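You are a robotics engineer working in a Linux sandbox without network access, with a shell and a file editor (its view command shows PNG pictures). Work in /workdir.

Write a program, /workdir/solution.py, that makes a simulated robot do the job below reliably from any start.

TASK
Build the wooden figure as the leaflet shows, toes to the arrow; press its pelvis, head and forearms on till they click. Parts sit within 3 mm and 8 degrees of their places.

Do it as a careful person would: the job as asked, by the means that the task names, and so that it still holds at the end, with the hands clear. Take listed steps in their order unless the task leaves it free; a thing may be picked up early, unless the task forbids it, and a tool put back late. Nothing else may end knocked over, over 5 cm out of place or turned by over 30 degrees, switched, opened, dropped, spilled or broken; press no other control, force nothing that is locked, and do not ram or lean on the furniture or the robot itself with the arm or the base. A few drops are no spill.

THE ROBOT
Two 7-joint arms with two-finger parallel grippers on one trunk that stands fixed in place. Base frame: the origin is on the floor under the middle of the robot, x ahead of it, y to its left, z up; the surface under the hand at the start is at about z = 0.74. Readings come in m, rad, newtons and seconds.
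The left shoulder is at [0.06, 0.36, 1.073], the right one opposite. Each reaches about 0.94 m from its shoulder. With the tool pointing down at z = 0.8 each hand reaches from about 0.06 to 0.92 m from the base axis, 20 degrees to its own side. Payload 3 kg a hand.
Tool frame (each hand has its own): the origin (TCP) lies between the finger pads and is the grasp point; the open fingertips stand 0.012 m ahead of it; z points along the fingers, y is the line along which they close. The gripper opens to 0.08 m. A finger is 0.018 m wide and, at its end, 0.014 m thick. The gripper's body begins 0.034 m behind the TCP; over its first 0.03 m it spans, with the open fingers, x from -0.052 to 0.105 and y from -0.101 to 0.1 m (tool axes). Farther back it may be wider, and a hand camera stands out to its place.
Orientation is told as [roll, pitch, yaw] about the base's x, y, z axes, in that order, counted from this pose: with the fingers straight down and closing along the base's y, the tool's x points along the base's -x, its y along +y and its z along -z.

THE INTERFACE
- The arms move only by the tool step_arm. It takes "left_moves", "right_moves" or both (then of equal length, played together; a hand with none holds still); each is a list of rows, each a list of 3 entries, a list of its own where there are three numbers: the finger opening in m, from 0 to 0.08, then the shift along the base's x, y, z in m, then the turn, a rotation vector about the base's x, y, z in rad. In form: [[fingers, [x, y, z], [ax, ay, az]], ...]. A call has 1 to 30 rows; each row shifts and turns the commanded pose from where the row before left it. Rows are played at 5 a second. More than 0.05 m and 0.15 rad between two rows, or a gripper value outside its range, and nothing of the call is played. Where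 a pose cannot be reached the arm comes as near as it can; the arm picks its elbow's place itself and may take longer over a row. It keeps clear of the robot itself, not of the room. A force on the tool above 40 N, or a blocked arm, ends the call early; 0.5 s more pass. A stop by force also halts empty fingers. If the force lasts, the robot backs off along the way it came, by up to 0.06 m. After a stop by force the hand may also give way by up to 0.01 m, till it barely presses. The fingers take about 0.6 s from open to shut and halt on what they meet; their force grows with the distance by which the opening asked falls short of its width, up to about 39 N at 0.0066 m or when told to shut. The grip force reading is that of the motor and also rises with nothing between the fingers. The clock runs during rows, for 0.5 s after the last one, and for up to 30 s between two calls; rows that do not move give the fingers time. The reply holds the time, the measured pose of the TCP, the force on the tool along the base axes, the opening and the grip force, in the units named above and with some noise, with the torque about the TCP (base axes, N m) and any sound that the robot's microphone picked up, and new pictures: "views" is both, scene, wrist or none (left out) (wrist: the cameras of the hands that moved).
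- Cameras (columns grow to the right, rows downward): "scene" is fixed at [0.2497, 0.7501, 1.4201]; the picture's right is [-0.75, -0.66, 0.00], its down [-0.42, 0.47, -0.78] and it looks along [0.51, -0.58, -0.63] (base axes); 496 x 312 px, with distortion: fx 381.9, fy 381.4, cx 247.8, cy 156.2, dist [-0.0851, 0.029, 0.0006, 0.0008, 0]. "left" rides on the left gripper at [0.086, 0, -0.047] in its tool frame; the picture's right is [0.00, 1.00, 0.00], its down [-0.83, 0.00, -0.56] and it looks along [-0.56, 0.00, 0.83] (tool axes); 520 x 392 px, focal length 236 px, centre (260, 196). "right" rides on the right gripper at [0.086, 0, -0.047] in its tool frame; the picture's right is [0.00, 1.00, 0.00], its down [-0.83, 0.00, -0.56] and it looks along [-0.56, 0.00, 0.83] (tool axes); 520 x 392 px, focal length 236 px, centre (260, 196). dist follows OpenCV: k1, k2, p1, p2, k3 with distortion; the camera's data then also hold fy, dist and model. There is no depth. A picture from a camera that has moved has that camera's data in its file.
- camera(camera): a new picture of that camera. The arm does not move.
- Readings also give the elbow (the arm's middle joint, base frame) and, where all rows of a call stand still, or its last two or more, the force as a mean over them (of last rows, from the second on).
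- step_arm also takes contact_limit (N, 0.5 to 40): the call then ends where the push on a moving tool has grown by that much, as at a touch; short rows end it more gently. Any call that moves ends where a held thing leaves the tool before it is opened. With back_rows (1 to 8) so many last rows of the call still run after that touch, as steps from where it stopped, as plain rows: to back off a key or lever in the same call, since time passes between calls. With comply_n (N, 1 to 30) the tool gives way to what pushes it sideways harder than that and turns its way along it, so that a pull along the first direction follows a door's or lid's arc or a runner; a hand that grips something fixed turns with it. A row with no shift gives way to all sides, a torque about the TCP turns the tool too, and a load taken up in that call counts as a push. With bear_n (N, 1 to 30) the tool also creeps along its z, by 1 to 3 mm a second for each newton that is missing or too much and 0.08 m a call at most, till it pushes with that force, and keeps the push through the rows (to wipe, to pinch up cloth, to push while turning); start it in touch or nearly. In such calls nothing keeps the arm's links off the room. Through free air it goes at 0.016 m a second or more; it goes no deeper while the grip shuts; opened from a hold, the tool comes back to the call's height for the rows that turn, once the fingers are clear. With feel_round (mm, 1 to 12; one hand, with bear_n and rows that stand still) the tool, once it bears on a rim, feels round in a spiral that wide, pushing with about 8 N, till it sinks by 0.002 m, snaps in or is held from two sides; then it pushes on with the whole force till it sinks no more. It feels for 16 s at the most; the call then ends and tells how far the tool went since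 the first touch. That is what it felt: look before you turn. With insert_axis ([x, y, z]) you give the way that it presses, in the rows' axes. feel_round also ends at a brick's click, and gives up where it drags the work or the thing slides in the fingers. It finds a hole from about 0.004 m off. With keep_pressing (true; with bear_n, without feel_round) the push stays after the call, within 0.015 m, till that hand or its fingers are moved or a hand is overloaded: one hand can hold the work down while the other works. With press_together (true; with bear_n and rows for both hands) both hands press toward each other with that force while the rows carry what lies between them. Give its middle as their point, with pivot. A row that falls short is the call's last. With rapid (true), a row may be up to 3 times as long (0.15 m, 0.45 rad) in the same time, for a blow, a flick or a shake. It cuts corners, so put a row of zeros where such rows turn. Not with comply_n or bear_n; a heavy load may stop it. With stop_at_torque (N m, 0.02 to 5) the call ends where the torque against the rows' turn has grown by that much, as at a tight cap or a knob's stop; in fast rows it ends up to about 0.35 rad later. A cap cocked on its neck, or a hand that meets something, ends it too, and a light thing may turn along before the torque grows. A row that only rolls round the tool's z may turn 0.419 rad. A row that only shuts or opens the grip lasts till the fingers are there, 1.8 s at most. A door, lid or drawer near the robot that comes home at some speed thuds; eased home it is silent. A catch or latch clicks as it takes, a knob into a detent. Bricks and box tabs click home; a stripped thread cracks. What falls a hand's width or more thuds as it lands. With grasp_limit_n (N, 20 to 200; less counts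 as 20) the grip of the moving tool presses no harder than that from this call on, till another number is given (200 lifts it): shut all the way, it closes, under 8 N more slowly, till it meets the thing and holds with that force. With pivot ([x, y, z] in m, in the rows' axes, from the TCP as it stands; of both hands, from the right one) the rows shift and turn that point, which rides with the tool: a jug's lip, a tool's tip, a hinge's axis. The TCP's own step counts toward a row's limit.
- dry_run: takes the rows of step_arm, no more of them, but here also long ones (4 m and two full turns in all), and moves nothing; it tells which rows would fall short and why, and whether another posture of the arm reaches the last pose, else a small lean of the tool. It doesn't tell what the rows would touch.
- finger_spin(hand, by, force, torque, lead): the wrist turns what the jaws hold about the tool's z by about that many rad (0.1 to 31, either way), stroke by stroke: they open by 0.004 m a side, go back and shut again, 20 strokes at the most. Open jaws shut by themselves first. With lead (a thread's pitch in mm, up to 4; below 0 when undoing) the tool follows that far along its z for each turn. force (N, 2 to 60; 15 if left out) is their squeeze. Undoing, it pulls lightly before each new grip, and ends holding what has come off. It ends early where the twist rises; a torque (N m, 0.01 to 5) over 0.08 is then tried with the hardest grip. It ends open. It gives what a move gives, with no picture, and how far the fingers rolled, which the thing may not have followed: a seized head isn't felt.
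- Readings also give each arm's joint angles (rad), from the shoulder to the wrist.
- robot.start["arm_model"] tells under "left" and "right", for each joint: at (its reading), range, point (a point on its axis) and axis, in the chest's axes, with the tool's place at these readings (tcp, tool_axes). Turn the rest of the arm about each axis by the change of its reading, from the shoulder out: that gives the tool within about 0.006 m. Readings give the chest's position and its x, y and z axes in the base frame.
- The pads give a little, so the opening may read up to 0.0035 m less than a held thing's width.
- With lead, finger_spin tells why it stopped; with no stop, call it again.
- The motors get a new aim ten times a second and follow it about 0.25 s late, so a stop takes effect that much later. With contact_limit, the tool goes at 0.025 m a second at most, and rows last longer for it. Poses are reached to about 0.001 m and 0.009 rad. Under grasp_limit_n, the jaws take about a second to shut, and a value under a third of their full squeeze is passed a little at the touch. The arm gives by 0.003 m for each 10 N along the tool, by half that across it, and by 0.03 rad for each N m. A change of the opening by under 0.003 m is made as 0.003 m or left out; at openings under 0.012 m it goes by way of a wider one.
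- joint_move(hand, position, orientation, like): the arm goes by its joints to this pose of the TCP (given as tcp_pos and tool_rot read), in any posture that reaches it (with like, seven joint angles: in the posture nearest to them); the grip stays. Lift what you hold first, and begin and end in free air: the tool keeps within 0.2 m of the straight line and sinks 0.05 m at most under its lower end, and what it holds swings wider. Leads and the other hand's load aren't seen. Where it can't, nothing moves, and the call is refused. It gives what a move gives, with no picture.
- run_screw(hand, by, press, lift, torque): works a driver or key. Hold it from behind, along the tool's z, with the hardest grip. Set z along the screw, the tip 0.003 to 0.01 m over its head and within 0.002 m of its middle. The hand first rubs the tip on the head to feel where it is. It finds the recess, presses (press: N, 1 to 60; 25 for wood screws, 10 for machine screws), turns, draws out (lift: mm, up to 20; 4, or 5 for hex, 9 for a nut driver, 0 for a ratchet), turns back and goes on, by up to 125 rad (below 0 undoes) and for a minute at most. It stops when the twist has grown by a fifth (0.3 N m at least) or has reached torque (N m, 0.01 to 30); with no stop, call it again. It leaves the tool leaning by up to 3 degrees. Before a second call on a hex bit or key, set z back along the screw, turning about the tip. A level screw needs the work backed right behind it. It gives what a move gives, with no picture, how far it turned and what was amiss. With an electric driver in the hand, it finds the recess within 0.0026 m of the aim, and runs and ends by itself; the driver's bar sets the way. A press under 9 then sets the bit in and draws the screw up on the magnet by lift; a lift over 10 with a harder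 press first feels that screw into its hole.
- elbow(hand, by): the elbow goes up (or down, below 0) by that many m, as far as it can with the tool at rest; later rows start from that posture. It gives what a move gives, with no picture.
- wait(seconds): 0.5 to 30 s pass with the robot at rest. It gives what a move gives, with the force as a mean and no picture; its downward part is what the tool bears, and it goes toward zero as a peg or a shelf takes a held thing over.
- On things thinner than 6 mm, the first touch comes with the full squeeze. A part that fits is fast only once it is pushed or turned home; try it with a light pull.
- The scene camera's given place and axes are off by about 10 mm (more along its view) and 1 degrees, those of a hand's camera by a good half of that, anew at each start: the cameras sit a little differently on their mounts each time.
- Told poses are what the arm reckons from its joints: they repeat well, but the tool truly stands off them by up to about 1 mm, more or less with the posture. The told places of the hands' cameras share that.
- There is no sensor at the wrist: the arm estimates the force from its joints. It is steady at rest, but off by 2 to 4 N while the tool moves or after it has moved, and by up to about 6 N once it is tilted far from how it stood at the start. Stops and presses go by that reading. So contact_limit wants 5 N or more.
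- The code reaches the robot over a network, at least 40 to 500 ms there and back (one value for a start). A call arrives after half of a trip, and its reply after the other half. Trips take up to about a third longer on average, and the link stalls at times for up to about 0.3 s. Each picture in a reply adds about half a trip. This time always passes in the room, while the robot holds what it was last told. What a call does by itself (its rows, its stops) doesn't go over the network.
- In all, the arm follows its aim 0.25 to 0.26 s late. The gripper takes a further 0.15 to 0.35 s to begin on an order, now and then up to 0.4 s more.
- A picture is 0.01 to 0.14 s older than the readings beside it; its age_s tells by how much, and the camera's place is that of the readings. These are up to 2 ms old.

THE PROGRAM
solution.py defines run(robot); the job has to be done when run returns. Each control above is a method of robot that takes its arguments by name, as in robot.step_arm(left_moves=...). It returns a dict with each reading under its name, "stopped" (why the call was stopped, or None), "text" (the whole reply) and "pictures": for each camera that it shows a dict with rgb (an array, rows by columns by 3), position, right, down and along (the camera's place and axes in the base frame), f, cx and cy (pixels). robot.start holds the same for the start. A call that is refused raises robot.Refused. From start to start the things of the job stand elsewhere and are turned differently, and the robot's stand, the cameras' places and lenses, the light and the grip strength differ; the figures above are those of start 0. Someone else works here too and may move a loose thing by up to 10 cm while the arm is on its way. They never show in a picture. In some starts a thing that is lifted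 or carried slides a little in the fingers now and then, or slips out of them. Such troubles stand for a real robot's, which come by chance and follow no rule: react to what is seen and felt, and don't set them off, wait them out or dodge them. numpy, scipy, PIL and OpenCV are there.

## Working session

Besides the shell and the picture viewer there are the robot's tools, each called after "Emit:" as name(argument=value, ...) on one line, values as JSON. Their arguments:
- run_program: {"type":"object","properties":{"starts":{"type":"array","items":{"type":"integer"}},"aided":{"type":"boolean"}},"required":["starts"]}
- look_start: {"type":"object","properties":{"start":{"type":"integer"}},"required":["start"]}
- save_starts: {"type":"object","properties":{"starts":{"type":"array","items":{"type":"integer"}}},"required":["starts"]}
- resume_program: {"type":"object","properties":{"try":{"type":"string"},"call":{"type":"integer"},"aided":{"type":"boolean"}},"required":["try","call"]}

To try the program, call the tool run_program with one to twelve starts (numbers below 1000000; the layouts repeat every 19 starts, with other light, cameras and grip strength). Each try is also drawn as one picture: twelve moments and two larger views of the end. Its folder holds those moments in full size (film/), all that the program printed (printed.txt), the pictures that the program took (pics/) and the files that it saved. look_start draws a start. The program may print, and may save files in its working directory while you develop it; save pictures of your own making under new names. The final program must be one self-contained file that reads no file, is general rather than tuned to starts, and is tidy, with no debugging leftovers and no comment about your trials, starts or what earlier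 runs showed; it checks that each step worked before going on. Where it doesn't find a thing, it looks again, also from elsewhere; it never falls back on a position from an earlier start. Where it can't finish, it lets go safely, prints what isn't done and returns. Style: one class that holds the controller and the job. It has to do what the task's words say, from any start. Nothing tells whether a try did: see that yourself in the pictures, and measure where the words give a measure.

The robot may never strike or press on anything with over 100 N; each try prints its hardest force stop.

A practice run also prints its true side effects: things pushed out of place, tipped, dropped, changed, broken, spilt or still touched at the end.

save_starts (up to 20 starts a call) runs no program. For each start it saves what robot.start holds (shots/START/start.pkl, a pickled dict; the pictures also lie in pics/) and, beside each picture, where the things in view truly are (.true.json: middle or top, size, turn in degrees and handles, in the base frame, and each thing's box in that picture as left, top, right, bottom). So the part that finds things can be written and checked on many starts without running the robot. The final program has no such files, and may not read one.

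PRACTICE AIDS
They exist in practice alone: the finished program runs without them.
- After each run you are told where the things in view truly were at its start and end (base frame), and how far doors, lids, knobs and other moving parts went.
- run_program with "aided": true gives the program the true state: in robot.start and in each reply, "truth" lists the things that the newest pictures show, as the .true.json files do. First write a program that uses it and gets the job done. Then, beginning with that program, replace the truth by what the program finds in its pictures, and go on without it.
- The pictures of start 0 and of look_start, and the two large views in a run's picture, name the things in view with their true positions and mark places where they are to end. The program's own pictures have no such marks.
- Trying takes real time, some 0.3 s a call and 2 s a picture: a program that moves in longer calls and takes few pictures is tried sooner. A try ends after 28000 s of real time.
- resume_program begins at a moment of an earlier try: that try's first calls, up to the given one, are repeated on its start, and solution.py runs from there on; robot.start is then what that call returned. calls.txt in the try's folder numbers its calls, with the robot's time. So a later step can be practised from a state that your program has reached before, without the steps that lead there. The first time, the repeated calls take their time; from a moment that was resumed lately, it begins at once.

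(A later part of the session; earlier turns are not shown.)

```bash
cd /workdir/dev; cat sight.py harness.py
```

```text
from find import *
from net import segment

# Views of the table's left half: where the camera is, the spot that it looks at, and the way that the fingers point.
SURVEY = [((0.40, 0.38, 1.07), (0.58, 0.38), (1, 0)), ((0.36, 0.12, 1.07), (0.50, 0.12), (1, 0.3)),
          ((0.58, 0.04, 1.12), (0.60, 0.28), (0.4, 1)), ((0.58, 0.12, 1.13), (0.74, 0.06), (1, -0.4)),
          ((0.70, 0.20, 1.11), (0.84, 0.10), (1, -0.8)), ((0.66, 0.34, 1.11), (0.79, 0.36), (1, 0.1)),
          ((0.56, 0.44, 1.10), (0.62, 0.24), (0.2, -1)), ((0.56, 0.28, 1.12), (0.52, 0.30), (1, 0.2))]


def middle_of(part):
    return apply(part.T, SHAPES[part.kind].middle)


class Sight(Motion):
    doubt, least = 0.75, 0.45
    in_doubt, searches = False, 0

    # ---- seeing ----

    def bodies(self, *ignored):
        """The pieces and poses of all known parts, standing or held."""
        held = [(part, self.tool(hand) @ part.grip) for hand, part in self.held.items() if part and part not in ignored]
        return [(SHAPES[part.kind].pieces, T) for part, T in [(part, part.T) for part in self.standing(*ignored)] + held]

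    def loose(self, *ignored):
        return [part for part in self.standing(*ignored) if not part.mounted]

    def look(self, hand, *goals, step=0.015, settling=False):
        """Take a picture, after a short move if there is a goal; what the hand holds is measured in it."""
        if goals:
            reply = self.slide(hand, *goals, step=step, views="wrist")
        else:
            reply = self.fingers(hand, self.opening[hand], 1, views="wrist")
        if reply["stopped"]:
            raise Stuck("the hand was stopped on its way")
        picture = reply["pictures"][hand]
        view = SimpleNamespace(rgb=picture["rgb"], maps=segment(picture["rgb"]), told=told_camera(picture), f=picture["f"],
                               centre=np.array([picture["cx"], picture["cy"]]) - 0.5, tool=self.tool(hand))
        view.T = nudged(view.told, self.mount_error[hand])
        view.hand = [(finger_pieces(self.width(hand)), view.tool)]
        part = self.held[hand]
        if part:
            self.measure_grip(hand, view, settling)
            view.hand.append((SHAPES[part.kind].pieces, view.tool @ part.grip))
        view.clear = clear_mask(view)
        return view

    def holds(self, hand):
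        return self.width(hand) > 0.45 * self.held[hand].width

    def measure_grip(self, hand, view, settling):
        """Find how the held part sits: it settles along the fingers as they shut, and may slide down or pivot later."""
        part = self.held[hand]
        if not self.holds(hand):
            raise Stuck(f"the {part.kind} has slipped out")
        others, down = self.bodies(part), Z if settling else unit(-view.tool[2, :3] * [1, 0, 1])
        axes = frame([0, 0, 0], down, Y)[:3, :3]
        slack = [0.0004, 0.0003, 0.0015] if settling else [0.0002, 0.0001, 0.0004]
        T, share, count = fit(part.kind, part.grip, [view], others, slack, [0.01, 0.004, 0.004], axes, 0.003, riding=True)
        if share < self.doubt:
            starts = [shifted(turn(Y, pivot) @ part.grip, drop * down) for drop in (0, -0.004, 0.005, 0.011) for pivot in (0, 0.25, -0.25)]
            roll = 0.15 if part.kind in ("knee", "waist", "head") else 0.015
            slid = max((fit(part.kind, start, [view], others, [0.001, 0.001, 0.004], [0.15, roll, roll], axes, 0.005, riding=True)
                        for start in starts), key=lambda result: result[1] ** 2 * result[2])
            if slid[1] > share + 0.12:
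                T, share, count = slid
        if share < self.least:
            raise Stuck(f"the {part.kind} doesn't sit in the fingers as it should")
        part.grip = T

    def overview(self, hand):
        """Views of the table's half on a hand's side; with each search they lie farther from the usual places."""
        views, mirror = [], np.array([1, HANDS[hand], 1])
        for eye, at, heading in SURVEY:
            stray = self.random.uniform(-1, 1, 3) * (0.008 + 0.015 * min(self.searches, 3))
            for aside in ((0, 0, 0), (-0.04, 0, 0.07), (-0.08, 0.03, 0.14)):
                goal = aimed((np.add(eye, aside) + stray) * mirror, (np.append(at, TABLE) + 2 * stray * [1, 1, 0]) * mirror,
                             np.append(heading, 0) * mirror)
                if self.gripper_room([goal], OPEN, self.obstacles())[0] > 0.025:
                    try:
                        self.travel(hand, goal)
                    except Stuck:
                        continue
                    self.opening[hand] = OPEN
                    views.append(self.look(hand))
                    break
        return views

    def explore(self):
        """Calibrate the hands' cameras and map the table."""
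        views = []
        for hand in HANDS:
            seen = self.overview(hand)
            self.mount_error[hand], misfit = calibrate(seen)
            if misfit > 0.001:
                seen += self.overview(hand)
                self.mount_error[hand], misfit = calibrate(seen)
            views += seen
        self.map_table(views)

    def map_table(self, views):
        (self.front, self.back, self.end), self.boards, easel = find_scenery(views)
        self.take_stock(views)
        taken = cKDTree(self.obstacles()[len(self.fixtures):, :2])
        pegs = [peg for peg in find_pegs(views, self.boards) if taken.query(peg[:2])[0] > 0.004]
        pegs += [part.T[:3, 3] for part in self.loose() if part.T[2, 2] > 0.99 and board_distance(self.boards, part.T[:3, 3]) < 0]
        self.fixtures = np.vstack([easel] + [block([x - 0.001, x + 0.001], [y - 0.001, y + 0.001], BOARD + np.array([0.003, 0.008]))
                                             for x, y, _ in pegs])

    def take_stock(self, views):
        """Find the figure and all loose parts anew."""
        T = find_base(views)
        if T is not None:
            if self.base.T is not None:
                self.move_figure(T @ inv(self.base.T))
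            self.base.T = T
        loose = [part for part in self.parts if not part.mounted]
        for part in loose:
            part.T = None
        for kind, T in find_parts(views, [part.kind for part in loose], self.level, (self.front, self.end), (self.back, 0.7), self.bodies()):
            next(part for part in loose if part.kind == kind and part.T is None).T = T

    def search(self):
        """Look over the whole table again."""
        self.take_stock([view for hand in HANDS for view in self.overview(hand)])
        self.in_doubt = False
        self.searches = self.searches + 1 if any(part.T is None for part in self.parts) else 0

    def views_of(self, point, count, elevation):
        """Pictures of a point on the figure from so many sides."""
        points, views = self.obstacles(), []
        tree, options = cKDTree(points), []
        for azimuth, rise in itertools.product(np.radians(np.arange(90, 271, 22.5)), (elevation, elevation + 0.3)):
            toward = np.array([np.cos(azimuth) * np.cos(rise), np.sin(azimuth) * np.cos(rise), np.sin(rise)])
            for sense in (1, -1):
                T = aimed(point + 0.19 * toward, point, sense * toward * [1, 1, 0])
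                if self.gripper_room([T], OPEN, points)[0] > 0.012:
                    options.append((toward, T, abs(azimuth - np.pi) + rise))
        choices = [[cost + extra + 0.5 * self.parked(hand), hand, toward, T, posture] for hand in HANDS if options
                   for (toward, T, extra), posture, cost in zip(options, *self.reach(hand, [[o[1]] for o in options], tree))]
        while len(views) < count:
            cost, hand, toward, T, posture = min(choices, key=lambda choice: choice[0], default=[np.inf] * 5)
            if not np.isfinite(cost):
                raise Stuck("there is no place to look from")
            self.travel(hand, T, posture)
            views.append(self.look(hand))
            choices = [choice for choice in choices if choice[1] == hand and choice[2] @ toward < 0.88]
        return views

    def move_figure(self, change):
        for part in self.parts:
            if part.mounted:
                part.T = change @ part.T

    def lose(self, part, why):
        """Give up what was believed about a part's place."""
        self.in_doubt = True
        if not part.mounted:
            part.T = None
        raise Stuck(f"the {part.kind} {why}")

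    def recognise(self, part, views):
        """Measure a loose part in close views; it may turn out to be of another kind, or to be gone."""
        others, kind = self.bodies(part), part.kind
        rivals = [p for p in self.parts if not p.mounted and p not in self.held.values()
                  and 0.55 < SHAPES[p.kind].volume / SHAPES[kind].volume < 1.8]
        found = identify(views, apply(part.T, SHAPES[kind].skin), {p.kind for p in rivals}, self.level, others, [(kind, part.T)])
        best = max(found, key=lambda k: found[k][0] * (1.03 if k == kind else 1), default=None)
        if best is not None:
            T, share, _ = fit(best, found[best][1], views, others, *leeway(found[best][1]), search=0.002)
        if best is None or share < 0.55:
            self.lose(part, "is not where it was")
        part.T = T
        if best != kind:
            next(p for p in rivals if p.kind == best).kind, part.kind = kind, best
            raise Stuck(f"what looked like the {kind} is the {best}")

    def measure_mounted(self, part, views, tip=None):
        """Measure the base or a mounted part in close views, most of all round a pin's tip (a point of the part)."""
        others = self.bodies(part, *self.held.values())
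        turn_slack = [0.002, 0.002, 0.05] if part is self.base else [0.01, 0.01, 0.06]
        T, share, count = fit(part.kind, part.T, views, others, [0.003, 0.003, 0.001], turn_slack, search=0.006)
        if share < 0.5 or count < 20:
            self.lose(part, "of the figure is not where it was")
        if tip is not None:
            T = fit(part.kind, T, views, others, 0.0005, 1e-4, search=0.0015, near=tip)[0]
        spin = turn(Z, gap(part.T, T)[1][2] * (part is self.base))
        self.move_figure(pose(apply(T, SHAPES[part.kind].middle) * [1, 1, 0]) @ spin @ pose(-middle_of(part) * [1, 1, 0]))
        part.T = T

    def sits(self, part, views):
        """Whether views show a mounted part where it should be."""
        axes = part.T[:3, :3]
        T, share, count = fit(part.kind, part.T, views, self.bodies(part), [0.0015, 0.0015, 0.002], [0.015, 0.015, 0.3], axes, 0.004)
        return share > 0.6 and count > 12 and np.linalg.norm(gap(part.T, T)[0]) < 0.004
"""dev wrapper: logs everything, saves views and per-step states"""
import sys, os, time, pickle, traceback, builtins
import job, sight, find, motion
from job import *
np.set_printoptions(precision=1,suppress=True,linewidth=200)
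NAMES={'figure base':'base','figure foot':'foot','figure shin':'shin','knee ball':'knee','figure thigh':'thigh','waist ball':'waist','figure chest':'chest','figure neck':'neck','upper arm':'upper arm','figure pelvis':'pelvis','figure head':'head','figure forearm':'forearm'}
def log(*a):
    with open('out.txt','a') as f: builtins.print(*a,file=f)
mm=lambda v:np.asarray(v)*1000
def stuck_init(self,*a): Exception.__init__(self,*a); log('!! STUCK',*a,'@',traceback.extract_stack()[-2].name)
Stuck.__init__=stuck_init
_fit=sight.fit; LAST={'fit':(0,0,0)}
def fit_spy(*a,**k): r=_fit(*a,**k); LAST['fit']=r; return r
sight.fit=job.fit=fit_spy
def sh(): return f'sh{LAST["fit"][1]:.2f}/{LAST["fit"][2]}'
class Dev(Job):
    tries=8
    def __init__(s,robot,saved=None):
        if saved: s.__dict__.update(saved); s.robot=robot; s.state.update(robot.start); s.patch()
        else: super().__init__(robot); s.n=0
        s.nv=0; s.vf=open('views.pkl','wb'); s.t0=time.time()
    def patch(s):
        for k,v in vars(Job(SimpleNamespace(start=s.state))).items(): s.__dict__.setdefault(k,v)
        for k,t in figure_seats().items():
            if k!='base': s.seats[k].at,s.seats[k].pin,s.seats[k].spins=t.at,t.pin,t.spins
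    def persist(s,step,*a,**k):
        log(f'== step {s.step} {s.steps()[s.step][0]} c{s.n} t{s.state["time"]:.1f} real{time.time()-s.t0:.0f}')
        d={k:v for k,v in s.__dict__.items() if k not in('robot','vf')}; d['state']={k:v for k,v in s.state.items() if k!='pictures'}
        pickle.dump(d,open(f'state{s.step}.pkl','wb'))
        return super().persist(step,*a,tries=s.tries)
    def call(s,control,**a):
        s.n+=1; r=super().call(control,**a)
        ex=[l for l in r['text'].split('\n') if not l.startswith(('left_','right_','time','chest','stop')) and 'joints allow' not in l]
        hs=[h for h in HANDS if h+'_moves' in a or a.get('hand')==h]
        if r['stopped'] or ex or a.get('contact_limit',0)>10:
            log(f"   c{s.n} {control} lim={a.get('contact_limit')}",str(r['stopped'])[:50],ex,*[f"{h[0]} F{np.array(r[h+'_contact_force'])} p{mm(r[h+'_tcp_pos'])}" for h in hs])
        return r
    def look(s,hand,*g,**k):
        s.state.pop('pictures',None)
        try: return super().look(hand,*g,**k)
        finally:
            p=s.state.get('pictures',{}).get(hand)
            if p is not None:
                part=s.held[hand]; pickle.dump(dict(png=cv2.imencode('.png',p['rgb'])[1],told=told_camera(p),err=s.mount_error[hand],f=p['f'],centre=np.array([p['cx'],p['cy']])-0.5,tool=s.tool(hand),width=s.width(hand),side=hand,call=s.n,step=getattr(s,'step',-1),
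                    held=(part.kind,part.grip) if part else None,held_number=part.number if part else None,numbers=[q.number for q in s.standing()],mounted=[q.mounted for q in s.standing()],
                    tools={h:(s.tool(h),s.width(h),(s.held[h].kind,s.held[h].grip) if s.held[h] else None) for h in HANDS},
                    bodies=[(q.kind,q.T) for q in s.standing()],boards=s.boards,truth=s.state.get('truth')),s.vf); s.vf.flush(); s.nv+=1
    def terr(s,part,T=None):
        T=part.T if T is None else T
        if T is None: return ''
        c=np.vstack([p.corners for p in SHAPES[part.kind].pieces]); c=apply(T,(c.min(0)+c.max(0))/2)
        ts=[t for t in s.state.get('truth') or [] if NAMES.get(t['name'])==part.kind]
        if not ts: return ''
        t=min(ts,key=lambda t:np.linalg.norm(c-t['centre'])); return f"err{mm(c-t['centre'])} tilt{np.degrees(np.arccos(T[2,2].clip(-1,1))):.0f}/{t['tilt']} yaw{np.degrees(np.arctan2(T[1,0],T[0,0])):.0f}/{t['yaw']:.0f}"
    def measure_grip(s,hand,view,settling):
        p=s.held[hand]; g=p.grip
        try: super().measure_grip(hand,view,settling)
        finally:
            m=SHAPES[p.kind].middle; d=mm(apply(p.grip,m)-apply(g,m)); a=np.degrees(gap(g,p.grip)[1])
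            if abs(d).max()>0.5 or abs(a).max()>1 or LAST['fit'][1]<0.7: log(f'   v{s.nv} grip {p.kind} d{d} a{a}',sh(),s.terr(p,view.tool@p.grip))
    def measure_mounted(s,p,views,tip=None):
        g=p.T
        try: super().measure_mounted(p,views,tip)
        finally: log(f'   v{s.nv-1} carrier {p.kind} d{mm(p.T[:3,3]-g[:3,3])} a{np.degrees(gap(g,p.T)[1])}',sh(),s.terr(p))
    def recognise(s,p,views):
        g=p.T; super().recognise(p,views); m=SHAPES[p.kind].middle; log(f'   v{s.nv-1} see {p.kind} d{mm(apply(p.T,m)-apply(g,m))}',sh(),s.terr(p))
    def sits(s,p,views):
        r=super().sits(p,views); log(f'   v{s.nv-1} sits {p.kind} {r} d{mm(gap(p.T,LAST["fit"][0])[0])}',sh(),s.terr(p)); return r
    def take_stock(s,views):
        super().take_stock(views); log(f'v{s.nv} stock missing',[p.kind for p in s.parts if p.T is None],'lying',[p.kind for p in s.standing() if p.T[2,2]<0.95 and not p.mounted])
    def explore(s):
        super().explore(); log('scene',np.round([s.front,s.back,s.end],2).tolist(),len(s.boards),*[mm(e) for e in s.mount_error.values()])
        pickle.dump({'T':[p.T for p in s.parts]}|{k:getattr(s,k) for k in ('boards','fixtures','front','back','end')}|{'start':{k:v for k,v in s.robot.start.items() if k not in('pictures','truth')}},open('scene.pkl','wb'))
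    def grip(s,plan):
        g=plan.grasp; log(f'c{s.n} grip {plan.part.kind} {plan.hand} at{mm(plan.part.T[:3,3])} tilt{np.degrees(np.arccos(-g.tool[2,2].clip(-1,1))):.0f} w{mm(g.width):.0f}+{mm(g.opening-g.width):.0f} cost{plan.cost:.1f}'); super().grip(plan)
    def put_down(s,hand,goals):
        p=s.held[hand]; super().put_down(hand,goals); log(f'   put {p.kind} at{mm(p.T[:3,3])} z{p.T[2,2]:.2f}',sh())
    def over_seat(s,hand,seat):
        r=super().over_seat(hand,seat); log(f'   v{s.nv-1} c{s.n} over seat {mm(r)} pin{mm(seat.pin):.0f} F{np.array(s.state[hand+"_contact_force"])}'); return r
    def foot_angle(s,seat):
        a=super().foot_angle(seat); log(f'   v{s.nv-1} foot angle {np.degrees(a):.1f}',sh(),s.terr(seat.part)); return a
    def nudge(s,seat,a,b): log(f'   nudge {np.degrees(a):.1f} -> {np.degrees(b):.1f}'); super().nudge(seat,a,b)
class Boot(Dev):
    """data collection: trusts priors and truth where the net is not trained yet"""
    doubt=least=-1; tries=3
    def measure_grip(s,hand,view,settling):
        p=s.held[hand]; g=p.grip; super().measure_grip(hand,view,settling)
        if LAST['fit'][1]<0.85 and not (settling and 0<(p.grip-g)[2,3]<0.003): p.grip=g
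    def lose(s,p,why):
        if 'was put' in why or ('figure' in why and sum(q.mounted for q in s.parts)>1): log('   (ignored)',why); return
        super().lose(p,why)
    def sits(s,p,views): super().sits(p,views); return True
    def foot_angle(s,seat):
        super().foot_angle(seat); home=home_of(seat); best=None
        for t in s.state['truth']:
            if t['name']=='figure foot':
                T=pose(home[:3,3])@turn(Z,np.radians(t['yaw'])); e=np.linalg.norm(apply(T,[0,-0.0125,0.0075])-t['centre'])
                if best is None or e<best[0]: best=(e,T)
        seat.part.T=best[1]; a=seat.side*gap(home,best[1])[1][2]; log(f'      true {np.degrees(a):.1f} e{mm(best[0]):.1f}'); return a
def run(robot,cls=Dev):
    first,saved=0,None
    if os.path.exists('/workdir/dev/resume.txt'):
        r,first=open('/workdir/dev/resume.txt').read().split(); first=int(first); saved=pickle.load(open(f'/workdir/runs/{r}/state{first}.pkl','rb'))
    d=cls(robot,saved)
    try: d.build(first); builtins.print('done',d.n,d.nv,d.state['time'])
    except Exception as e: log(traceback.format_exc()[-900:]); builtins.print('failed',repr(e))
def boot(robot): run(robot,Boot)
```

```bash
cd /workdir/dev; sed -n 1,300p job.py
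```

```text
from sight import *

HOVER = 0.025
LIFT = 0.045
ROUND = ("shin", "knee", "thigh", "waist", "neck", "head", "upper arm")
CLICKING = ("pelvis", "head", "forearm")
# Where each part is gripped: the point and the width in mm, the line of closing (None: any across the part), a cost.
GRIPS = {
    "base": [((0, 0, 166), 32, X, 0), ((14, 0, 170), 4, Y, 3), ((-14, 0, 170), 4, Y, 3)],
    "foot": [((0, 0, 8), 18, X, 0), ((0, -12.5, 5), 45, Y, 2), ((0, 0, 7.5), 15, Z, 2)],
    "shin": [((0, 0, 43), 20, None, 0), ((0, 0, 30), 19, None, 1), ((0, 0, 29), 58, Z, 3)],
    "knee": [((0, 0, 7), 18, None, 0), ((0, 0, 7), 14, Z, 3)],
    "thigh": [((0, 0, 44), 24, None, 0), ((0, 0, 32), 23, None, 1), ((0, 0, 29), 58, Z, 3)],
    "pelvis": [((0, 0, 15), 52, X, 0), ((0, 0, 15), 29, Y, 1), ((14, 0, 16), 32, Z, 3), ((-14, 0, 16), 32, Z, 3)],
    "waist": [((0, 0, 8.5), 26, None, 0), ((0, 0, 8.5), 17, Z, 3)],
    "chest": [((0, 0, 41), 32, Y, 0), ((0, 0, 30), 32, Y, 1), ((0, 0, 16), 49, X, 1), ((0, 0, 25), 50, Z, 3),
              *[((side * x, 0, z), width, Y, 3) for side in (1, -1) for x, z, width in ((14, 44, 31), (31, 42, 19))]],
    "neck": [((0, 0, 6), 17, None, 0), ((0, 0, 6), 12, Z, 3)],
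    "head": [((0, 0, 22), 29, None, 0), ((0, 0, 20.5), 41, Z, 3)],
    "upper arm": [((0, 0, 31), 17, None, 0), ((0, 0, 20), 18, None, 0.2), ((0, 0, 30.5), 61, Z, 3)],
    "forearm": [((0, 0, 55), 8.5, Y, 0), ((0, 0, 28), 12.5, None, 1.5)],
}
# The ways of their own that may point up when parts are put down, with costs; the others stand or lie on any side.
RESTS = {"pelvis": [((0, 1, -0.11), 0), ((0, -1, -0.11), 0)], "foot": [(Z, 0), (X, 2), (-X, 2)]}


def figure_seats():
    """The parts' places in the leaflet's order: each on a pin of its carrier, with its pose there and the pin's length."""
    seats = {"base": SimpleNamespace(name="base", kind="base", part=None)}

    def add(kind, hand, carrier, at, pin):
        name, side = f"{hand} {kind}".strip(), -HANDS.get(hand, 0)
        spins = np.radians(np.arange(0, 360, 30) if kind in ROUND else side * np.array([35, 50, 65]) if kind == "foot" else [0, 180])
        seats[name] = SimpleNamespace(name=name, kind=kind, hand=hand, side=side, carrier=seats[carrier], pin=pin / 1000,
                                      at=pose(at[:3, 3] / 1000, at[:3, :3]), spins=spins, part=None, fast=kind not in CLICKING)

    for (kind, z), hand in itertools.product((("foot", 22), ("shin", 37), ("knee", 95), ("thigh", 109)), HANDS):
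        add(kind, hand, "base", pose([-14 * HANDS[hand], 0, z]), 184 - z)
    add("pelvis", "", "base", pose([0, 0, 168]), 16)
    for kind, z in (("waist", 31.6), ("chest", 48.6), ("neck", 100), ("head", 112.5)):
        add(kind, "", "pelvis", pose([0, 0, z]), 127 - z)
    for hand in HANDS:
        add("upper arm", hand, "chest", shoulder(-HANDS[hand]) @ pose([0, 0, 9]), 18.5)
    for hand in HANDS:
        add("forearm", hand, hand + " upper arm", pose([0, 0, 50.8]), 10.2)
    return seats


def home_of(seat):
    return seat.carrier.part.T @ seat.at


def goals_of(seat):
    """The poses in which a part may end on a seat, each with the heights over it at which it may be let go."""
    depths = [seat.pin] if seat.kind in CLICKING else [seat.pin - 0.001, seat.pin - 0.004, 0.07, 0.055, 0.04, 0.03, 0.02]
    heights = [seat.pin - depth for depth in depths if depth <= min(seat.pin, 0.08)]
    return [SimpleNamespace(T=home_of(seat) @ turn(Z, spin), axis=home_of(seat)[:3, 2], spin=spin, hover=seat.pin + HOVER,
                            heights=heights, cost=0.0) for spin in seat.spins]


def facing(place):
    """The base's pose at a place, with its arrow toward the robot."""
    return pose(place) @ turn(Z, -np.pi / 2)


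def behind(places, site, spread):
    """Whether places lie behind a site, as the robot sees it, and no farther than spread to its side."""
    return (places[..., 0] > site[0] - 0.05) & (abs(places[..., 1] - site[1]) < spread)


def table_goal(T, cost):
    return SimpleNamespace(T=T, axis=Z, hover=0.035, heights=[0.0], cost=cost)


class Job(Sight):
    def __init__(self, robot):
        super().__init__(robot)
        self.seats = figure_seats()
        self.seats["base"].part = self.base
        self.site = None

    # ---- planning ----

    def viewpoints(self, hand, T, opening, points, load=None):
        """Two tool poses behind T, some way apart, from which to look at what lies before it; or None."""
        poses = np.array([T @ pose([0, aside, -0.06]) for aside in (0, 0.04, -0.04, 0.06, -0.06)])
        free = self.gripper_room(poses, opening, points) > 0.005
        if load:
            tree, skin = load
            free &= [tree.query(apply(T, skin), distance_upper_bound=0.02)[0].min() > 0.008 for T in poses]
        stretch = np.linalg.norm(poses[:, :3, 3] - 0.21 * T[:3, 2] - self.arms[hand]["points"][1], axis=1)
        pairs = [[a, b] for a, b in ((1, 2), (3, 0), (4, 0)) if free[[0, a, b]].all()]
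        return list(poses[min(pairs, key=lambda pair: max(*stretch[pair], 0.73))]) if pairs else None

    def grasps(self, part, points):
        """The ways in which the gripper fits round a part where it stands; far ones may be taken with the very fingertips."""
        points, grasps = np.vstack([points, apply(part.T, SHAPES[part.kind].skin)]), []
        outward = min((middle_of(part) - arm["points"][1] for arm in self.arms.values()), key=np.linalg.norm)
        for point, width, line, cost in GRIPS[part.kind]:
            point, width = apply(part.T, np.array(point) / 1000), width / 1000
            if line is not None:
                lines = [part.T[:3, :3] @ line * side for side in (1, -1)]
            elif abs(part.T[2, 2]) > 0.95:
                lines = [unit(np.cross(part.T[:3, 2], apply(turn(Z, k * np.pi / 6), outward * [1, 1, 0]))) for k in range(12)]
            else:
                lines = [unit(np.cross(part.T[:3, 2], Z)) * side for side in (1, -1)]
            lines = [unit(line * [1, 1, 0.3]) if abs(line[2]) < 0.15 else line for line in lines if abs(line[2]) < 0.45]
            tilts = [15, 27, 38, 49, 62] + [75, 90] * (part.mounted and part is not self.base)
            for line, tilt in itertools.product(lines, np.radians([0] + tilts + [-tilt for tilt in tilts])):
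                T = frame(point, line[2] * line - Z, np.cross(Z, line)) @ turn(Y, tilt)
                for shy in (0, 0.008):
                    grasp = self.fitted(backed(T, shy), point, width, points)
                    if grasp:
                        lean = np.arccos(np.clip(-T[:3, 2] @ part.T[:3, 2], -1, 1)) if part.mounted else abs(tilt)
                        grasp.grip, grasp.cost = inv(grasp.tool) @ part.T, grasp.cost + cost + lean + 50 * shy
                        grasps.append(grasp)
                        if np.linalg.norm(outward) < 0.89 or T[:3, 2] @ unit(outward) < 0.5:
                            break
        return grasps

    def fitted(self, T, point, width, points):
        """A grasp at tool pose T, raised till the fingertips are off the table, if the pads still meet the point and there is room."""
        for spare in (0.016, 0.008):
            tips = apply(T, np.vstack([block(*box.T) for box in gripper_boxes(width + spare)[:4]]))
            tool = shifted(T, max((self.level(tips) + 0.0012 - tips[:, 2]).max(), 0) * Z)
            x, _, z = apply(inv(tool), point)
            if abs(x) < 0.0065 and z < 0.0102:
                room = self.gripper_room([backed(tool, by) for by in (0, 0.02, 0.045)], width + spare, points).min()
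                if room > 0.002:
                    return SimpleNamespace(tool=tool, width=width, opening=width + spare,
                                           cost=30 * np.hypot(x, z) + 60 * (0.016 - spare) + 100 * max(0.006 - room, 0))
        return None

    def placing(self, hand, kind, grip, width, goals, points, tree):
        """The best way for a hand with this grip on a part to bring it to one of the goals, or None."""
        ways, chains, load = [], [], (tree, apply(grip, SHAPES[kind].skin[::5]))
        for goal in goals:
            final = goal.T @ inv(grip)
            hover = shifted(final, goal.hover * goal.axis)
            if final[2, 2] > 0.45 or self.gripper_room([hover], width + 0.008, points)[0] < 0.006:
                continue
            for height in goal.heights:
                end = shifted(final, height * goal.axis)
                room = self.gripper_room([end, shifted(end, 0.012 * goal.axis), backed(end, 0.03), backed(end, 0.06)], width + 0.008, points).min()
                if room > 0.002:
                    viewpoints = self.viewpoints(hand, hover, width, points, load)
                    if viewpoints:
                        ways.append(SimpleNamespace(goal=goal, height=height, hover=hover, viewpoints=viewpoints,
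                                                    cost=goal.cost + 5 * (height - goal.heights[0]) + 100 * max(0.007 - room, 0)))
                        chains.append(viewpoints + [hover, end, backed(end, 0.06)])
                    break
        if ways:
            for way, posture, cost in zip(ways, *self.reach(hand, chains, tree)):
                way.posture, way.cost = posture, way.cost + cost
        return min((way for way in ways if np.isfinite(way.cost)), key=lambda way: way.cost, default=None)

    def reachable(self, hand, grasps, points, tree):
        """Those grasps that a hand can look at, take and go on with, the best first, with viewpoints and posture."""
        shoulder = self.arms[hand]["points"][1]
        ways = [SimpleNamespace(grasp=grasp, hand=hand, viewpoints=self.viewpoints(hand, grasp.tool, OPEN, points))
                for grasp in grasps if np.linalg.norm(backed(grasp.tool, 0.21)[:3, 3] - shoulder) < 0.81]
        ways = [way for way in ways if way.viewpoints]
        if ways:
            for way, posture, cost in zip(ways, *self.reach(hand, [w.viewpoints + [w.grasp.tool, w.grasp.after] for w in ways], tree)):
                way.posture, way.cost = posture, cost + way.grasp.cost - HANDS[hand] * way.grasp.tool[1, 3]
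        return sorted((way for way in ways if np.isfinite(way.cost)), key=lambda way: way.cost)

    def plan(self, part, goals, ignored=()):
        """The best hand and grasp to bring a part to one of the goals (with none: to press it where it is), or None."""
        points, around = self.obstacles(part, *ignored), self.obstacles(*ignored)
        tree, best, grasps = cKDTree(points), None, self.grasps(part, points)
        for grasp in grasps:
            grasp.after = shifted(grasp.tool, -0.008 * part.T[:3, 2] if goals is None else LIFT * Z)
        grasps = [grasp for grasp in grasps if self.gripper_room([grasp.after], grasp.width, points)[0] > 0.001]
        onward = {}
        for way in sorted((way for hand in HANDS for way in self.reachable(hand, grasps, around, tree)), key=lambda way: way.cost):
            if best and way.cost + 0.2 >= best.cost:
                break
            key = (way.hand, *np.round(way.grasp.grip[:3, 2 * (part.kind in ROUND):] * 300).ravel())
            if key not in onward:
                onward[key] = SimpleNamespace(cost=0.0) if goals is None else self.placing(
                    way.hand, part.kind, way.grasp.grip, way.grasp.width, goals, points, tree)
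            if onward[key] and (not best or way.cost + onward[key].cost < best.cost):
                best, way.part, way.cost = way, part, way.cost + onward[key].cost
        return best

    def lies_free(self, kind, T, tree):
        """Whether a part at this pose would rest on one level, well on the table and clear of everything."""
        skin = apply(T, SHAPES[kind].skin[::3])
        return tree.query(skin)[0].min() > 0.008 and np.ptp(self.level(skin)) == 0 and skin[:, 0].min() > self.front + 0.015

    def free_spots(self, part):
        """Goals for putting a part down where there is room and the hands can reach; as it is held, if need be."""
        places = block(np.arange(max(self.front + 0.04, 0.4), 0.8, 0.015), np.arange(-0.48, 0.48, 0.015), [TABLE])
        places[:, 2], points = self.level(places), self.obstacles(part)
        size = np.linalg.norm(SHAPES[part.kind].skin - SHAPES[part.kind].middle, axis=1).max() if part.kind in ("pelvis", "chest") else 0.02
        low = np.minimum(cKDTree(points[:, :2]).query(places[:, :2])[0], abs(board_distance(self.boards, places)))
        room = cKDTree(points[points[:, 2] > BOARD + 0.0085][:, :2]).query(places[:, :2])[0]
        cost = abs(places[:, 1]) + 0.7 * abs(places[:, 0] - 0.55) + 5 * np.maximum(0.08 - room, 0) + 5 * np.maximum(size + 0.01 - low, 0)
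        cost[(low < 0.02) | (room < 0.04) | (np.linalg.norm(places - self.site, axis=1) < 0.16) | behind(places, self.site, 0.17)] = np.inf
        rests = [(np.array(upward, float), extra) for upward, extra in RESTS.get(part.kind, [(Z, 0), (Y, 2), (-Y, 2)])]
        if all(upward @ part.T[2, :3] < 0.99 for upward, _ in rests):
            rests.append((part.T[2, :3], 3))
        goals, tree = [], cKDTree(points)
        while np.isfinite(cost.min()) and len(goals) < 72:
            place, price = places[cost.argmin()], 5 * cost.min()
            poses = [(resting(part.kind, upward, k * np.pi / 4, place), extra)
                     for upward, extra in rests for k in range(8)]
            if part in self.held.values():
                depth = max(apply(part.grip, SHAPES[part.kind].skin)[:, 2].max(), 0.014)
                poses += [(frame(place + depth * Z, -Z, turn(Z, k * np.pi / 2)[:3, 0]) @ part.grip, 6) for k in range(4)]
            goals += [table_goal(T, price + extra) for T, extra in poses if self.lies_free(part.kind, T, tree)]
            cost[np.linalg.norm(places - place, axis=1) < 0.07] = np.inf
        return goals

    # ---- handling ----

    def views_from(self, hand, way):
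        """Two pictures, from the viewpoints of a grasp or a placing."""
        self.travel(hand, way.viewpoints[0], way.posture)
        return [self.look(hand), self.look(hand, way.viewpoints[1])]

    def grip(self, plan):
        """Look at the part closely and grip it as planned."""
        hand, part, grasp = plan.hand, plan.part, plan.grasp
        self.opening[hand] = OPEN
        views = self.views_from(hand, plan)
        if part.mounted:
            self.measure_mounted(part, views)
        else:
            self.recognise(part, views)
        near = [g for g in self.grasps(part, self.obstacles(part)) if g.width == grasp.width
                and np.linalg.norm(gap(g.tool, grasp.tool)[1]) < 0.25 and np.linalg.norm(gap(g.tool, grasp.tool)[0]) < 0.025]
        if not near:
            raise Stuck(f"the {part.kind} lies otherwise than it seemed")
        grasp = min(near, key=lambda g: np.linalg.norm(g.grip[:3, 3] - grasp.grip[:3, 3]))
        self.opening[hand], self.way_out[hand] = grasp.opening, backed(grasp.tool, 0.06)
        self.slide(hand, backed(grasp.tool, 0.06), backed(grasp.tool, 0.04))
        if self.slide(hand, grasp.tool, step=0.005, contact_limit=7)["stopped"]:
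            raise Stuck(f"the fingers met something on their way to the {part.kind}")
        self.fingers(hand, 0.0, 1)
        if not -0.005 < self.width(hand) - grasp.width < 0.003:
            self.fingers(hand, grasp.opening)
            raise Stuck(f"the fingers didn't close on the {part.kind}")
        part.grip = shifted(grasp.grip, (inv(self.tool(hand)) @ grasp.tool)[:3, 3] * [1, 0, 1])
        part.width, self.held[hand] = grasp.width, part

    def pick(self, plan):
        self.grip(plan)
        self.way_out[plan.hand] = shifted(self.tool(plan.hand), LIFT * Z)
        self.look(plan.hand, self.way_out[plan.hand], step=0.008, settling=True)
        self.way_out[plan.hand] = None

    def way_to(self, hand, goals):
        part, points = self.held[hand], self.obstacles()
        way = self.placing(hand, part.kind, part.grip, part.width, goals, points, cKDTree(points))
        if way is None:
            raise Stuck(f"the {part.kind} can't be brought to its place in this grip")
        return way

    def let_go(self, hand):
        """Open the fingers and draw back; gives a picture from there."""
        part, self.held[hand] = self.held[hand], None
        self.way_out[hand] = backed(self.tool(hand), 0.06)
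        self.fingers(hand, part.width + 0.008, 4)
        view = self.look(hand, self.way_out[hand], step=0.01)
        self.way_out[hand] = None
        return view

    def put_down(self, hand, goals):
        part, way = self.held[hand], self.way_to(hand, goals)
        self.travel(hand, way.viewpoints[0], way.posture)
        self.look(hand, way.hover)
        self.way_out[hand], rest = way.hover, way.goal.T @ inv(part.grip)
        if self.slide(hand, shifted(rest, 0.005 * Z), step=0.005, contact_limit=8)["stopped"]:
            self.in_doubt = True
            raise Stuck(f"something is in the way under the {part.kind}")
        self.slide(hand, shifted(rest, -0.0005 * Z), step=0.0012, contact_limit=6)
        self.look(hand)
        if part.mounted:
            self.move_figure(way.goal.T @ inv(part.T))
        part.T = way.goal.T
        view = self.let_go(hand)
        part.T, share, _ = fit(part.kind, part.T, [view], self.bodies(part), *leeway(part.T))
        if share < 0.5:
            self.lose(part, "didn't stay where it was put")

    def set_aside(self, part):
        """Move a part to a free spot, if a hand can."""
        plan = self.plan(part, self.free_spots(part))
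        if plan:
            self.pick(plan)
            self.put_down(plan.hand, self.free_spots(part))
        return plan is not None

    def clear_round(self, part, works):
        """Move away a loose part near this one without which something works; tells whether there was one."""
        near = sorted(self.loose(part), key=lambda p: np.linalg.norm(middle_of(p) - middle_of(part)))[:4]
        return any(works(blockers) and any(self.set_aside(blocker) for blocker in blockers) for blockers in [[p] for p in near] + [near])
```

```bash
cd /workdir/dev; sed -n 300,570p job.py
```

```text
    def uncover(self, part, goals):
        return self.clear_round(part, lambda blockers: self.plan(part, goals, blockers))

    def fetch(self, seat):
        """Take a part into a hand in such a way that it can go on the seat; gives the hand."""
        for _ in range(4):
            parts = [part for part in self.loose() if part.kind == seat.kind]
            plans = [plan for plan in (self.plan(part, goals_of(seat)) for part in parts) if plan]
            if plans:
                plan = min(plans, key=lambda plan: plan.cost)
                self.pick(plan)
                return plan.hand
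            if not any(self.set_aside(part) or self.uncover(part, self.free_spots(part)) for part in parts):
                break
        self.in_doubt = True
        raise Stuck(f"no {seat.kind} can be taken")

    def empty_hands(self):
        """Draw the hands out of tight places and put down what they hold."""
        for hand, part in self.held.items():
            if part:
                self.fingers(hand, 0.0, 1)
                gone = not self.holds(hand)
                if gone or part.mounted and part is not self.base:
                    self.held[hand] = None
                    self.fingers(hand, part.width + 0.008, 4)
                if gone:
                    part.T, self.in_doubt = part.T if part.mounted else None, True
            if self.way_out[hand] is not None:
                self.slide(hand, self.way_out[hand], step=0.005, contact_limit=20)
                self.way_out[hand] = None
        for hand, part in self.held.items():
            if part:
                self.put_down(hand, [table_goal(part.T, 0.0)] if part is self.base else self.free_spots(part))

    def persist(self, step, *arguments, tries=8):
        """Do a step; after each mishap empty the hands, find what has gone astray, and try again."""
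        for attempt in range(tries):
            try:
                self.empty_hands()
                if self.in_doubt:
                    self.search()
                return step(*arguments)
            except Stuck:
                if attempt == tries - 1:
                    raise

    # ---- the figure ----

    def crowds(self, part, sites, room=None):
        """Whether a loose part would be under the base at each site, or too near the figure to be gripped."""
        if room is None:
            room = 0.018 if part.kind in ROUND and abs(part.T[2, 2]) > 0.95 else 0.03
        return cKDTree(apply(part.T, SHAPES[part.kind].skin)[:, :2]).query(sites[..., :2])[0] < 0.068 + room

    def shut_off(self, part):
        """Whether the figure, once it has grown as far as this part, would keep both arms from it."""
        poses, seats = {"base": facing(self.site)}, list(self.seats.values())
        seats = seats[:max(k for k, seat in enumerate(seats) if seat.kind == part.kind) + 1]
        for seat in seats[1:]:
            poses[seat.name] = poses[seat.carrier.name] @ seat.at
        points = np.vstack([self.fixtures] + [apply(poses[seat.name], SHAPES[seat.kind].skin) for seat in seats if seat.kind != part.kind])
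        grasps = self.grasps(part, points)
        for grasp in grasps:
            grasp.after = shifted(grasp.tool, LIFT * Z)
        return not any(len(self.reachable(hand, grasps, points, cKDTree(points))) > 1 for hand in HANDS)

    def base_places(self, width):
        places = block(np.arange(self.front + 0.08, 0.76, 0.01), np.arange(-width, width, 0.01), [TABLE])
        return places[board_distance(self.boards, places) > 0.073]

    def move_base(self, place):
        """Stand the base at a place with its arrow toward the robot, in two goes if need be; tells whether it stands so."""
        goals = [table_goal(facing(place) @ turn(Z, yaw), 4 * abs(yaw) + 2 * bool(yaw)) for yaw in np.radians(np.arange(-180, 180, 30))]
        for _ in range(4):
            shift, twist = gap(self.base.T, facing(place))
            if np.linalg.norm(shift) < 0.012 and abs(twist[2]) < 0.12:
                return True
            plan = self.plan(self.base, goals) or self.uncover(self.base, goals) and self.plan(self.base, goals)
            if not plan:
                break
            self.pick(plan)
            self.put_down(plan.hand, goals)
        return False

    def remove(self, part):
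        """Set a part aside, and first what keeps the gripper from it; tells whether that was possible."""
        return self.set_aside(part) or self.uncover(part, self.free_spots(part)) and self.set_aside(part)

    def make_way(self, part):
        """Move the base to where it doesn't keep the arms from a part; tells whether there is such a place."""
        places, stood = self.base_places(0.5), self.base.T
        places = places[cKDTree(self.obstacles(self.base)[:, :2]).query(places[:, :2])[0] > 0.078]
        while len(places) and self.plan(part, self.free_spots(part), [self.base]):
            place = places[np.linalg.norm(places - self.site, axis=1).argmin()]
            self.base.T = facing(place)
            helps = self.plan(part, self.free_spots(part))
            self.base.T = stood
            if helps and self.move_base(place):
                return True
            places = places[np.linalg.norm(places - place, axis=1) > 0.035]
        return False

    def set_base(self):
        """Clear a site where both hands can work, fetch forward what the figure would shut off, and stand the base there."""
        if self.base.T is None:
            self.lose(self.base, "can't be found")
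        places = self.base_places(0.15)
        cost = 2 * abs(places[:, 0] - 0.6) + 3 * abs(places[:, 1]) + 0.08 * sum(self.crowds(part, places) for part in self.loose())
        while np.isfinite(cost.min(initial=np.inf)):
            self.site = places[cost.argmin()]
            awkward = [part for part in sorted(self.loose(), key=lambda part: part.T[0, 3])
                       if self.crowds(part, self.site) or behind(middle_of(part), self.site, 0.4) and self.shut_off(part)]
            awkward = [part for part in awkward if not self.set_aside(part)]
            awkward = [part for part in awkward if not (self.remove(part) or self.make_way(part) and self.set_aside(part))]
            if not any(self.crowds(part, self.site, 0.008) for part in awkward) and self.move_base(self.site):
                return
            cost[np.linalg.norm(places - self.site, axis=1) < 0.025] = np.inf
        raise Stuck("the base can't be stood in reach")

    def tool_over(self, hand, seat, height, aside=(0, 0)):
        """The tool pose that holds its part so high over the seat."""
        return home_of(seat) @ pose([*aside, height]) @ turn(Z, seat.spin) @ inv(self.held[hand].grip)

    def over_seat(self, hand, seat):
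        """Where the held part's hole is, seen from its seat."""
        return (inv(home_of(seat)) @ self.tool(hand) @ self.held[hand].grip)[:3, 3]

    def sink(self, hand, seat, height, step):
        """Push the held part along its pin down to a height, giving way to the pin; tells whether it got there freely."""
        goal = shifted(self.tool(hand), (height - self.over_seat(hand, seat)[2]) * home_of(seat)[:3, 2])
        return not self.slide(hand, goal, step=step, contact_limit=9, comply_n=2)["stopped"]

    def thread(self, hand, seat):
        """Slip the held part over the tip of its pin and on as far as the hand may go, feeling for the hole if need be."""
        way, carrier, tip = self.way_to(hand, goals_of(seat)), seat.carrier.part, apply(seat.at, seat.pin * Z)
        seat.spin, views = way.goal.spin, self.views_from(hand, way)
        deepest = max(way.height, 0.003) if seat.kind in CLICKING else way.height
        self.measure_mounted(carrier, views)
        for aside in 0.0015 * np.array([(0, 0), (0, 0), (1, 0), (-1, 0), (0, 1), (0, -1)]):
            self.way_out[hand] = self.tool_over(hand, seat, way.goal.hover)
            self.measure_mounted(carrier, views + [self.look(hand, self.tool_over(hand, seat, seat.pin + 0.014))], tip)
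            self.slide(hand, self.tool_over(hand, seat, seat.pin + 0.003, aside), step=0.005)
            if self.sink(hand, seat, seat.pin - 0.007, 0.0008) and deepest < seat.pin - 0.008:
                self.sink(hand, seat, deepest, 0.003)
            self.look(hand)
            *off, height = self.over_seat(hand, seat)
            if np.hypot(*off) < 0.0035 and height < seat.pin - 0.005:
                return
            self.slide(hand, shifted(self.tool(hand), (seat.pin + 0.014 - height) * home_of(seat)[:3, 2]), step=0.005)
            views = [self.look(hand, T) for T in way.viewpoints]
        raise Stuck(f"the {seat.kind} doesn't go on its pin")

    def press(self, hand, seat):
        """Press the held part home, harder each time, till its click has been heard."""
        rows = [[0.0, list(-0.0006 * home_of(seat)[:3, 2]), [0, 0, 0]]] * 14
        for force in (12, 22, 32):
            yielding = {"comply_n": 2} if seat.kind != "forearm" else {}
            self.call("step_arm", **{hand + "_moves": rows}, contact_limit=force, **yielding)
            seat.fast = self.clicks > 0
            if seat.fast:
                return

    def mount(self, seat):
        """Put a part on its seat, and see that it sits there."""
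        if seat.part is None:
            hand = self.fetch(seat)
            part, self.clicks = self.held[hand], 0
            self.thread(hand, seat)
            if seat.kind in CLICKING:
                self.press(hand, seat)
            seat.part, part.mounted, part.T = part, True, home_of(seat) @ turn(Z, seat.spin * (seat.kind == "foot"))
            if self.sits(part, [self.let_go(hand)]):
                return
        part = seat.part
        if not self.sits(part, self.views_of(middle_of(part), 2, 0.5)):
            seat.part, part.mounted, seat.fast = None, False, seat.kind not in CLICKING
            self.lose(part, "doesn't sit on its pin")

    def fasten(self, seat):
        """Grip a part that has not clicked yet and press it home."""
        if not seat.fast:
            plan = self.plan(seat.part, None)
            if not plan:
                raise Stuck(f"the {seat.name} can't be reached")
            self.grip(plan)
            self.press(plan.hand, seat)
            self.let_go(plan.hand)
        if not seat.fast:
            raise Stuck(f"the {seat.name} doesn't click")

    def foot_angle(self, seat):
        """Look at a foot on its rod and tell by how much its toes are turned outward."""
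        foot, middle = seat.part, apply(home_of(seat), [0, -0.01, 0.008])
        views = self.views_of(middle, 2, 0.9)
        self.measure_mounted(self.base, views)
        home, others = home_of(seat), self.bodies(foot)
        gain = judge(views, middle, 0.055, 0.0015, others)
        T = max((home @ turn(Z, angle) for angle in np.arange(0, 2 * np.pi, 0.12)), key=lambda T: gain("foot", T))
        foot.T, share, _ = fit("foot", T, views, others, 0.0007, [0.003, 0.003, 0.1], search=0.003)
        return (seat.side * gap(home, foot.T)[1][2] + 1.2) % (2 * np.pi) - 1.2

    def stroke(self, seat, start, end, ignored=()):
        """The best way to turn a foot with a fingertip against its side or, where there is no room, on its instep; or None."""
        points, side, way = self.obstacles(seat.part, *ignored), seat.side, np.sign(start - end)
        tree, choices = cKDTree(points), []
        for on_top, opening, tilt, flip in itertools.product((False, True), (0.03, 0.06), (0.3, 0.5), (1, -1)):
            reach = opening / 2 + 0.007
            place = [side * reach, -0.022, 0.0101] if on_top else [side * way * (reach + 0.017), -0.028, 0.0025 + 0.009 * np.sin(tilt)]
            touch = backed(frame(place, [0, np.sin(tilt), -np.cos(tilt)], flip * Y), 0.012)
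            angles = np.linspace(start, end - 0.35 * way, 4) if on_top else np.linspace(start + 0.2 * way, end, 4)
            arc = [home_of(seat) @ turn(Z, side * angle) @ touch for angle in angles]
            chain = [backed(arc[0], 0.05), *arc, backed(arc[-1], 0.05)]
            room = self.gripper_room(chain, opening, points).min()
            for hand in HANDS if room > 0.002 else ():
                (posture,), (cost,) = self.reach(hand, [chain], tree)
                choices.append((cost + 9 * on_top + 0.5 * self.parked(hand) - 50 * room, hand, posture, chain, opening, on_top))
        return min((choice for choice in choices if np.isfinite(choice[0])), key=lambda choice: choice[0], default=None)

    def nudge(self, seat, start, end):
        """Turn a foot on its rod from one angle to another."""
        while not (stroke := self.stroke(seat, start, end)):
            if not self.clear_round(self.base, lambda blockers: self.stroke(seat, start, end, blockers)):
                raise Stuck(f"the {seat.name} can't be reached")
        (_, hand, posture, chain, opening, on_top), side, way = stroke, seat.side, np.sign(start - end)
        self.travel(hand, chain[0], posture)
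        self.fingers(hand, opening, 1)
        self.way_out[hand] = chain[0]
        if self.slide(hand, backed(chain[1], 0.004 * on_top), step=0.005, contact_limit=7)["stopped"]:
            raise Stuck(f"a finger met something on its way to the {seat.name}")
        self.way_out[hand] = chain[-1]
        self.slide(hand, *[backed(T, -0.0012 * on_top) for T in chain[1:-1]], step=0.004)
        self.slide(hand, shifted(chain[-2], 0.002 * side * way * home_of(seat)[:3, 0] * (not on_top)), chain[-1], step=0.008)
        self.way_out[hand] = None

    def square(self, seat):
        """Turn a foot till its toes point the arrow's way."""
        aim, angle = 0.02, self.foot_angle(seat)
        for _ in range(6):
            if abs(angle) < 0.06:
                return
            end = max(aim, angle - 1.2) if angle > 0 else 0.0
            self.nudge(seat, angle, end)
            before, angle = angle, self.foot_angle(seat)
            if end == aim and before > 0 and abs(angle) < 0.2:
                aim += 0.01 - angle
        raise Stuck(f"the {seat.name} doesn't turn to the arrow")

    def steps(self):
        """What is to be done, in order: (words, method, seats)."""
        squaring = [(f"turn the {hand} foot to the arrow", self.square, [self.seats[hand + " foot"]]) for hand in HANDS]
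        steps = [("stand the base in reach", self.set_base, [])]
        for seat in list(self.seats.values())[1:]:
            steps += squaring * (seat.kind == "pelvis") + [(f"put the {seat.name} on", self.mount, [seat])]
            steps += [step for step in squaring if step[2][0] is seat]
            steps += [(f"press the {seat.name} home", self.fasten, [seat])] * (seat.kind in CLICKING)
        return steps

    def build(self, first=0):
        if not first:
            self.explore()
            self.in_doubt = any(part.T is None for part in self.parts)
        for self.step, (words, method, seats) in list(enumerate(self.steps()))[first:]:
            self.persist(method, *seats)
        for hand in HANDS:
            self.park(hand)
```

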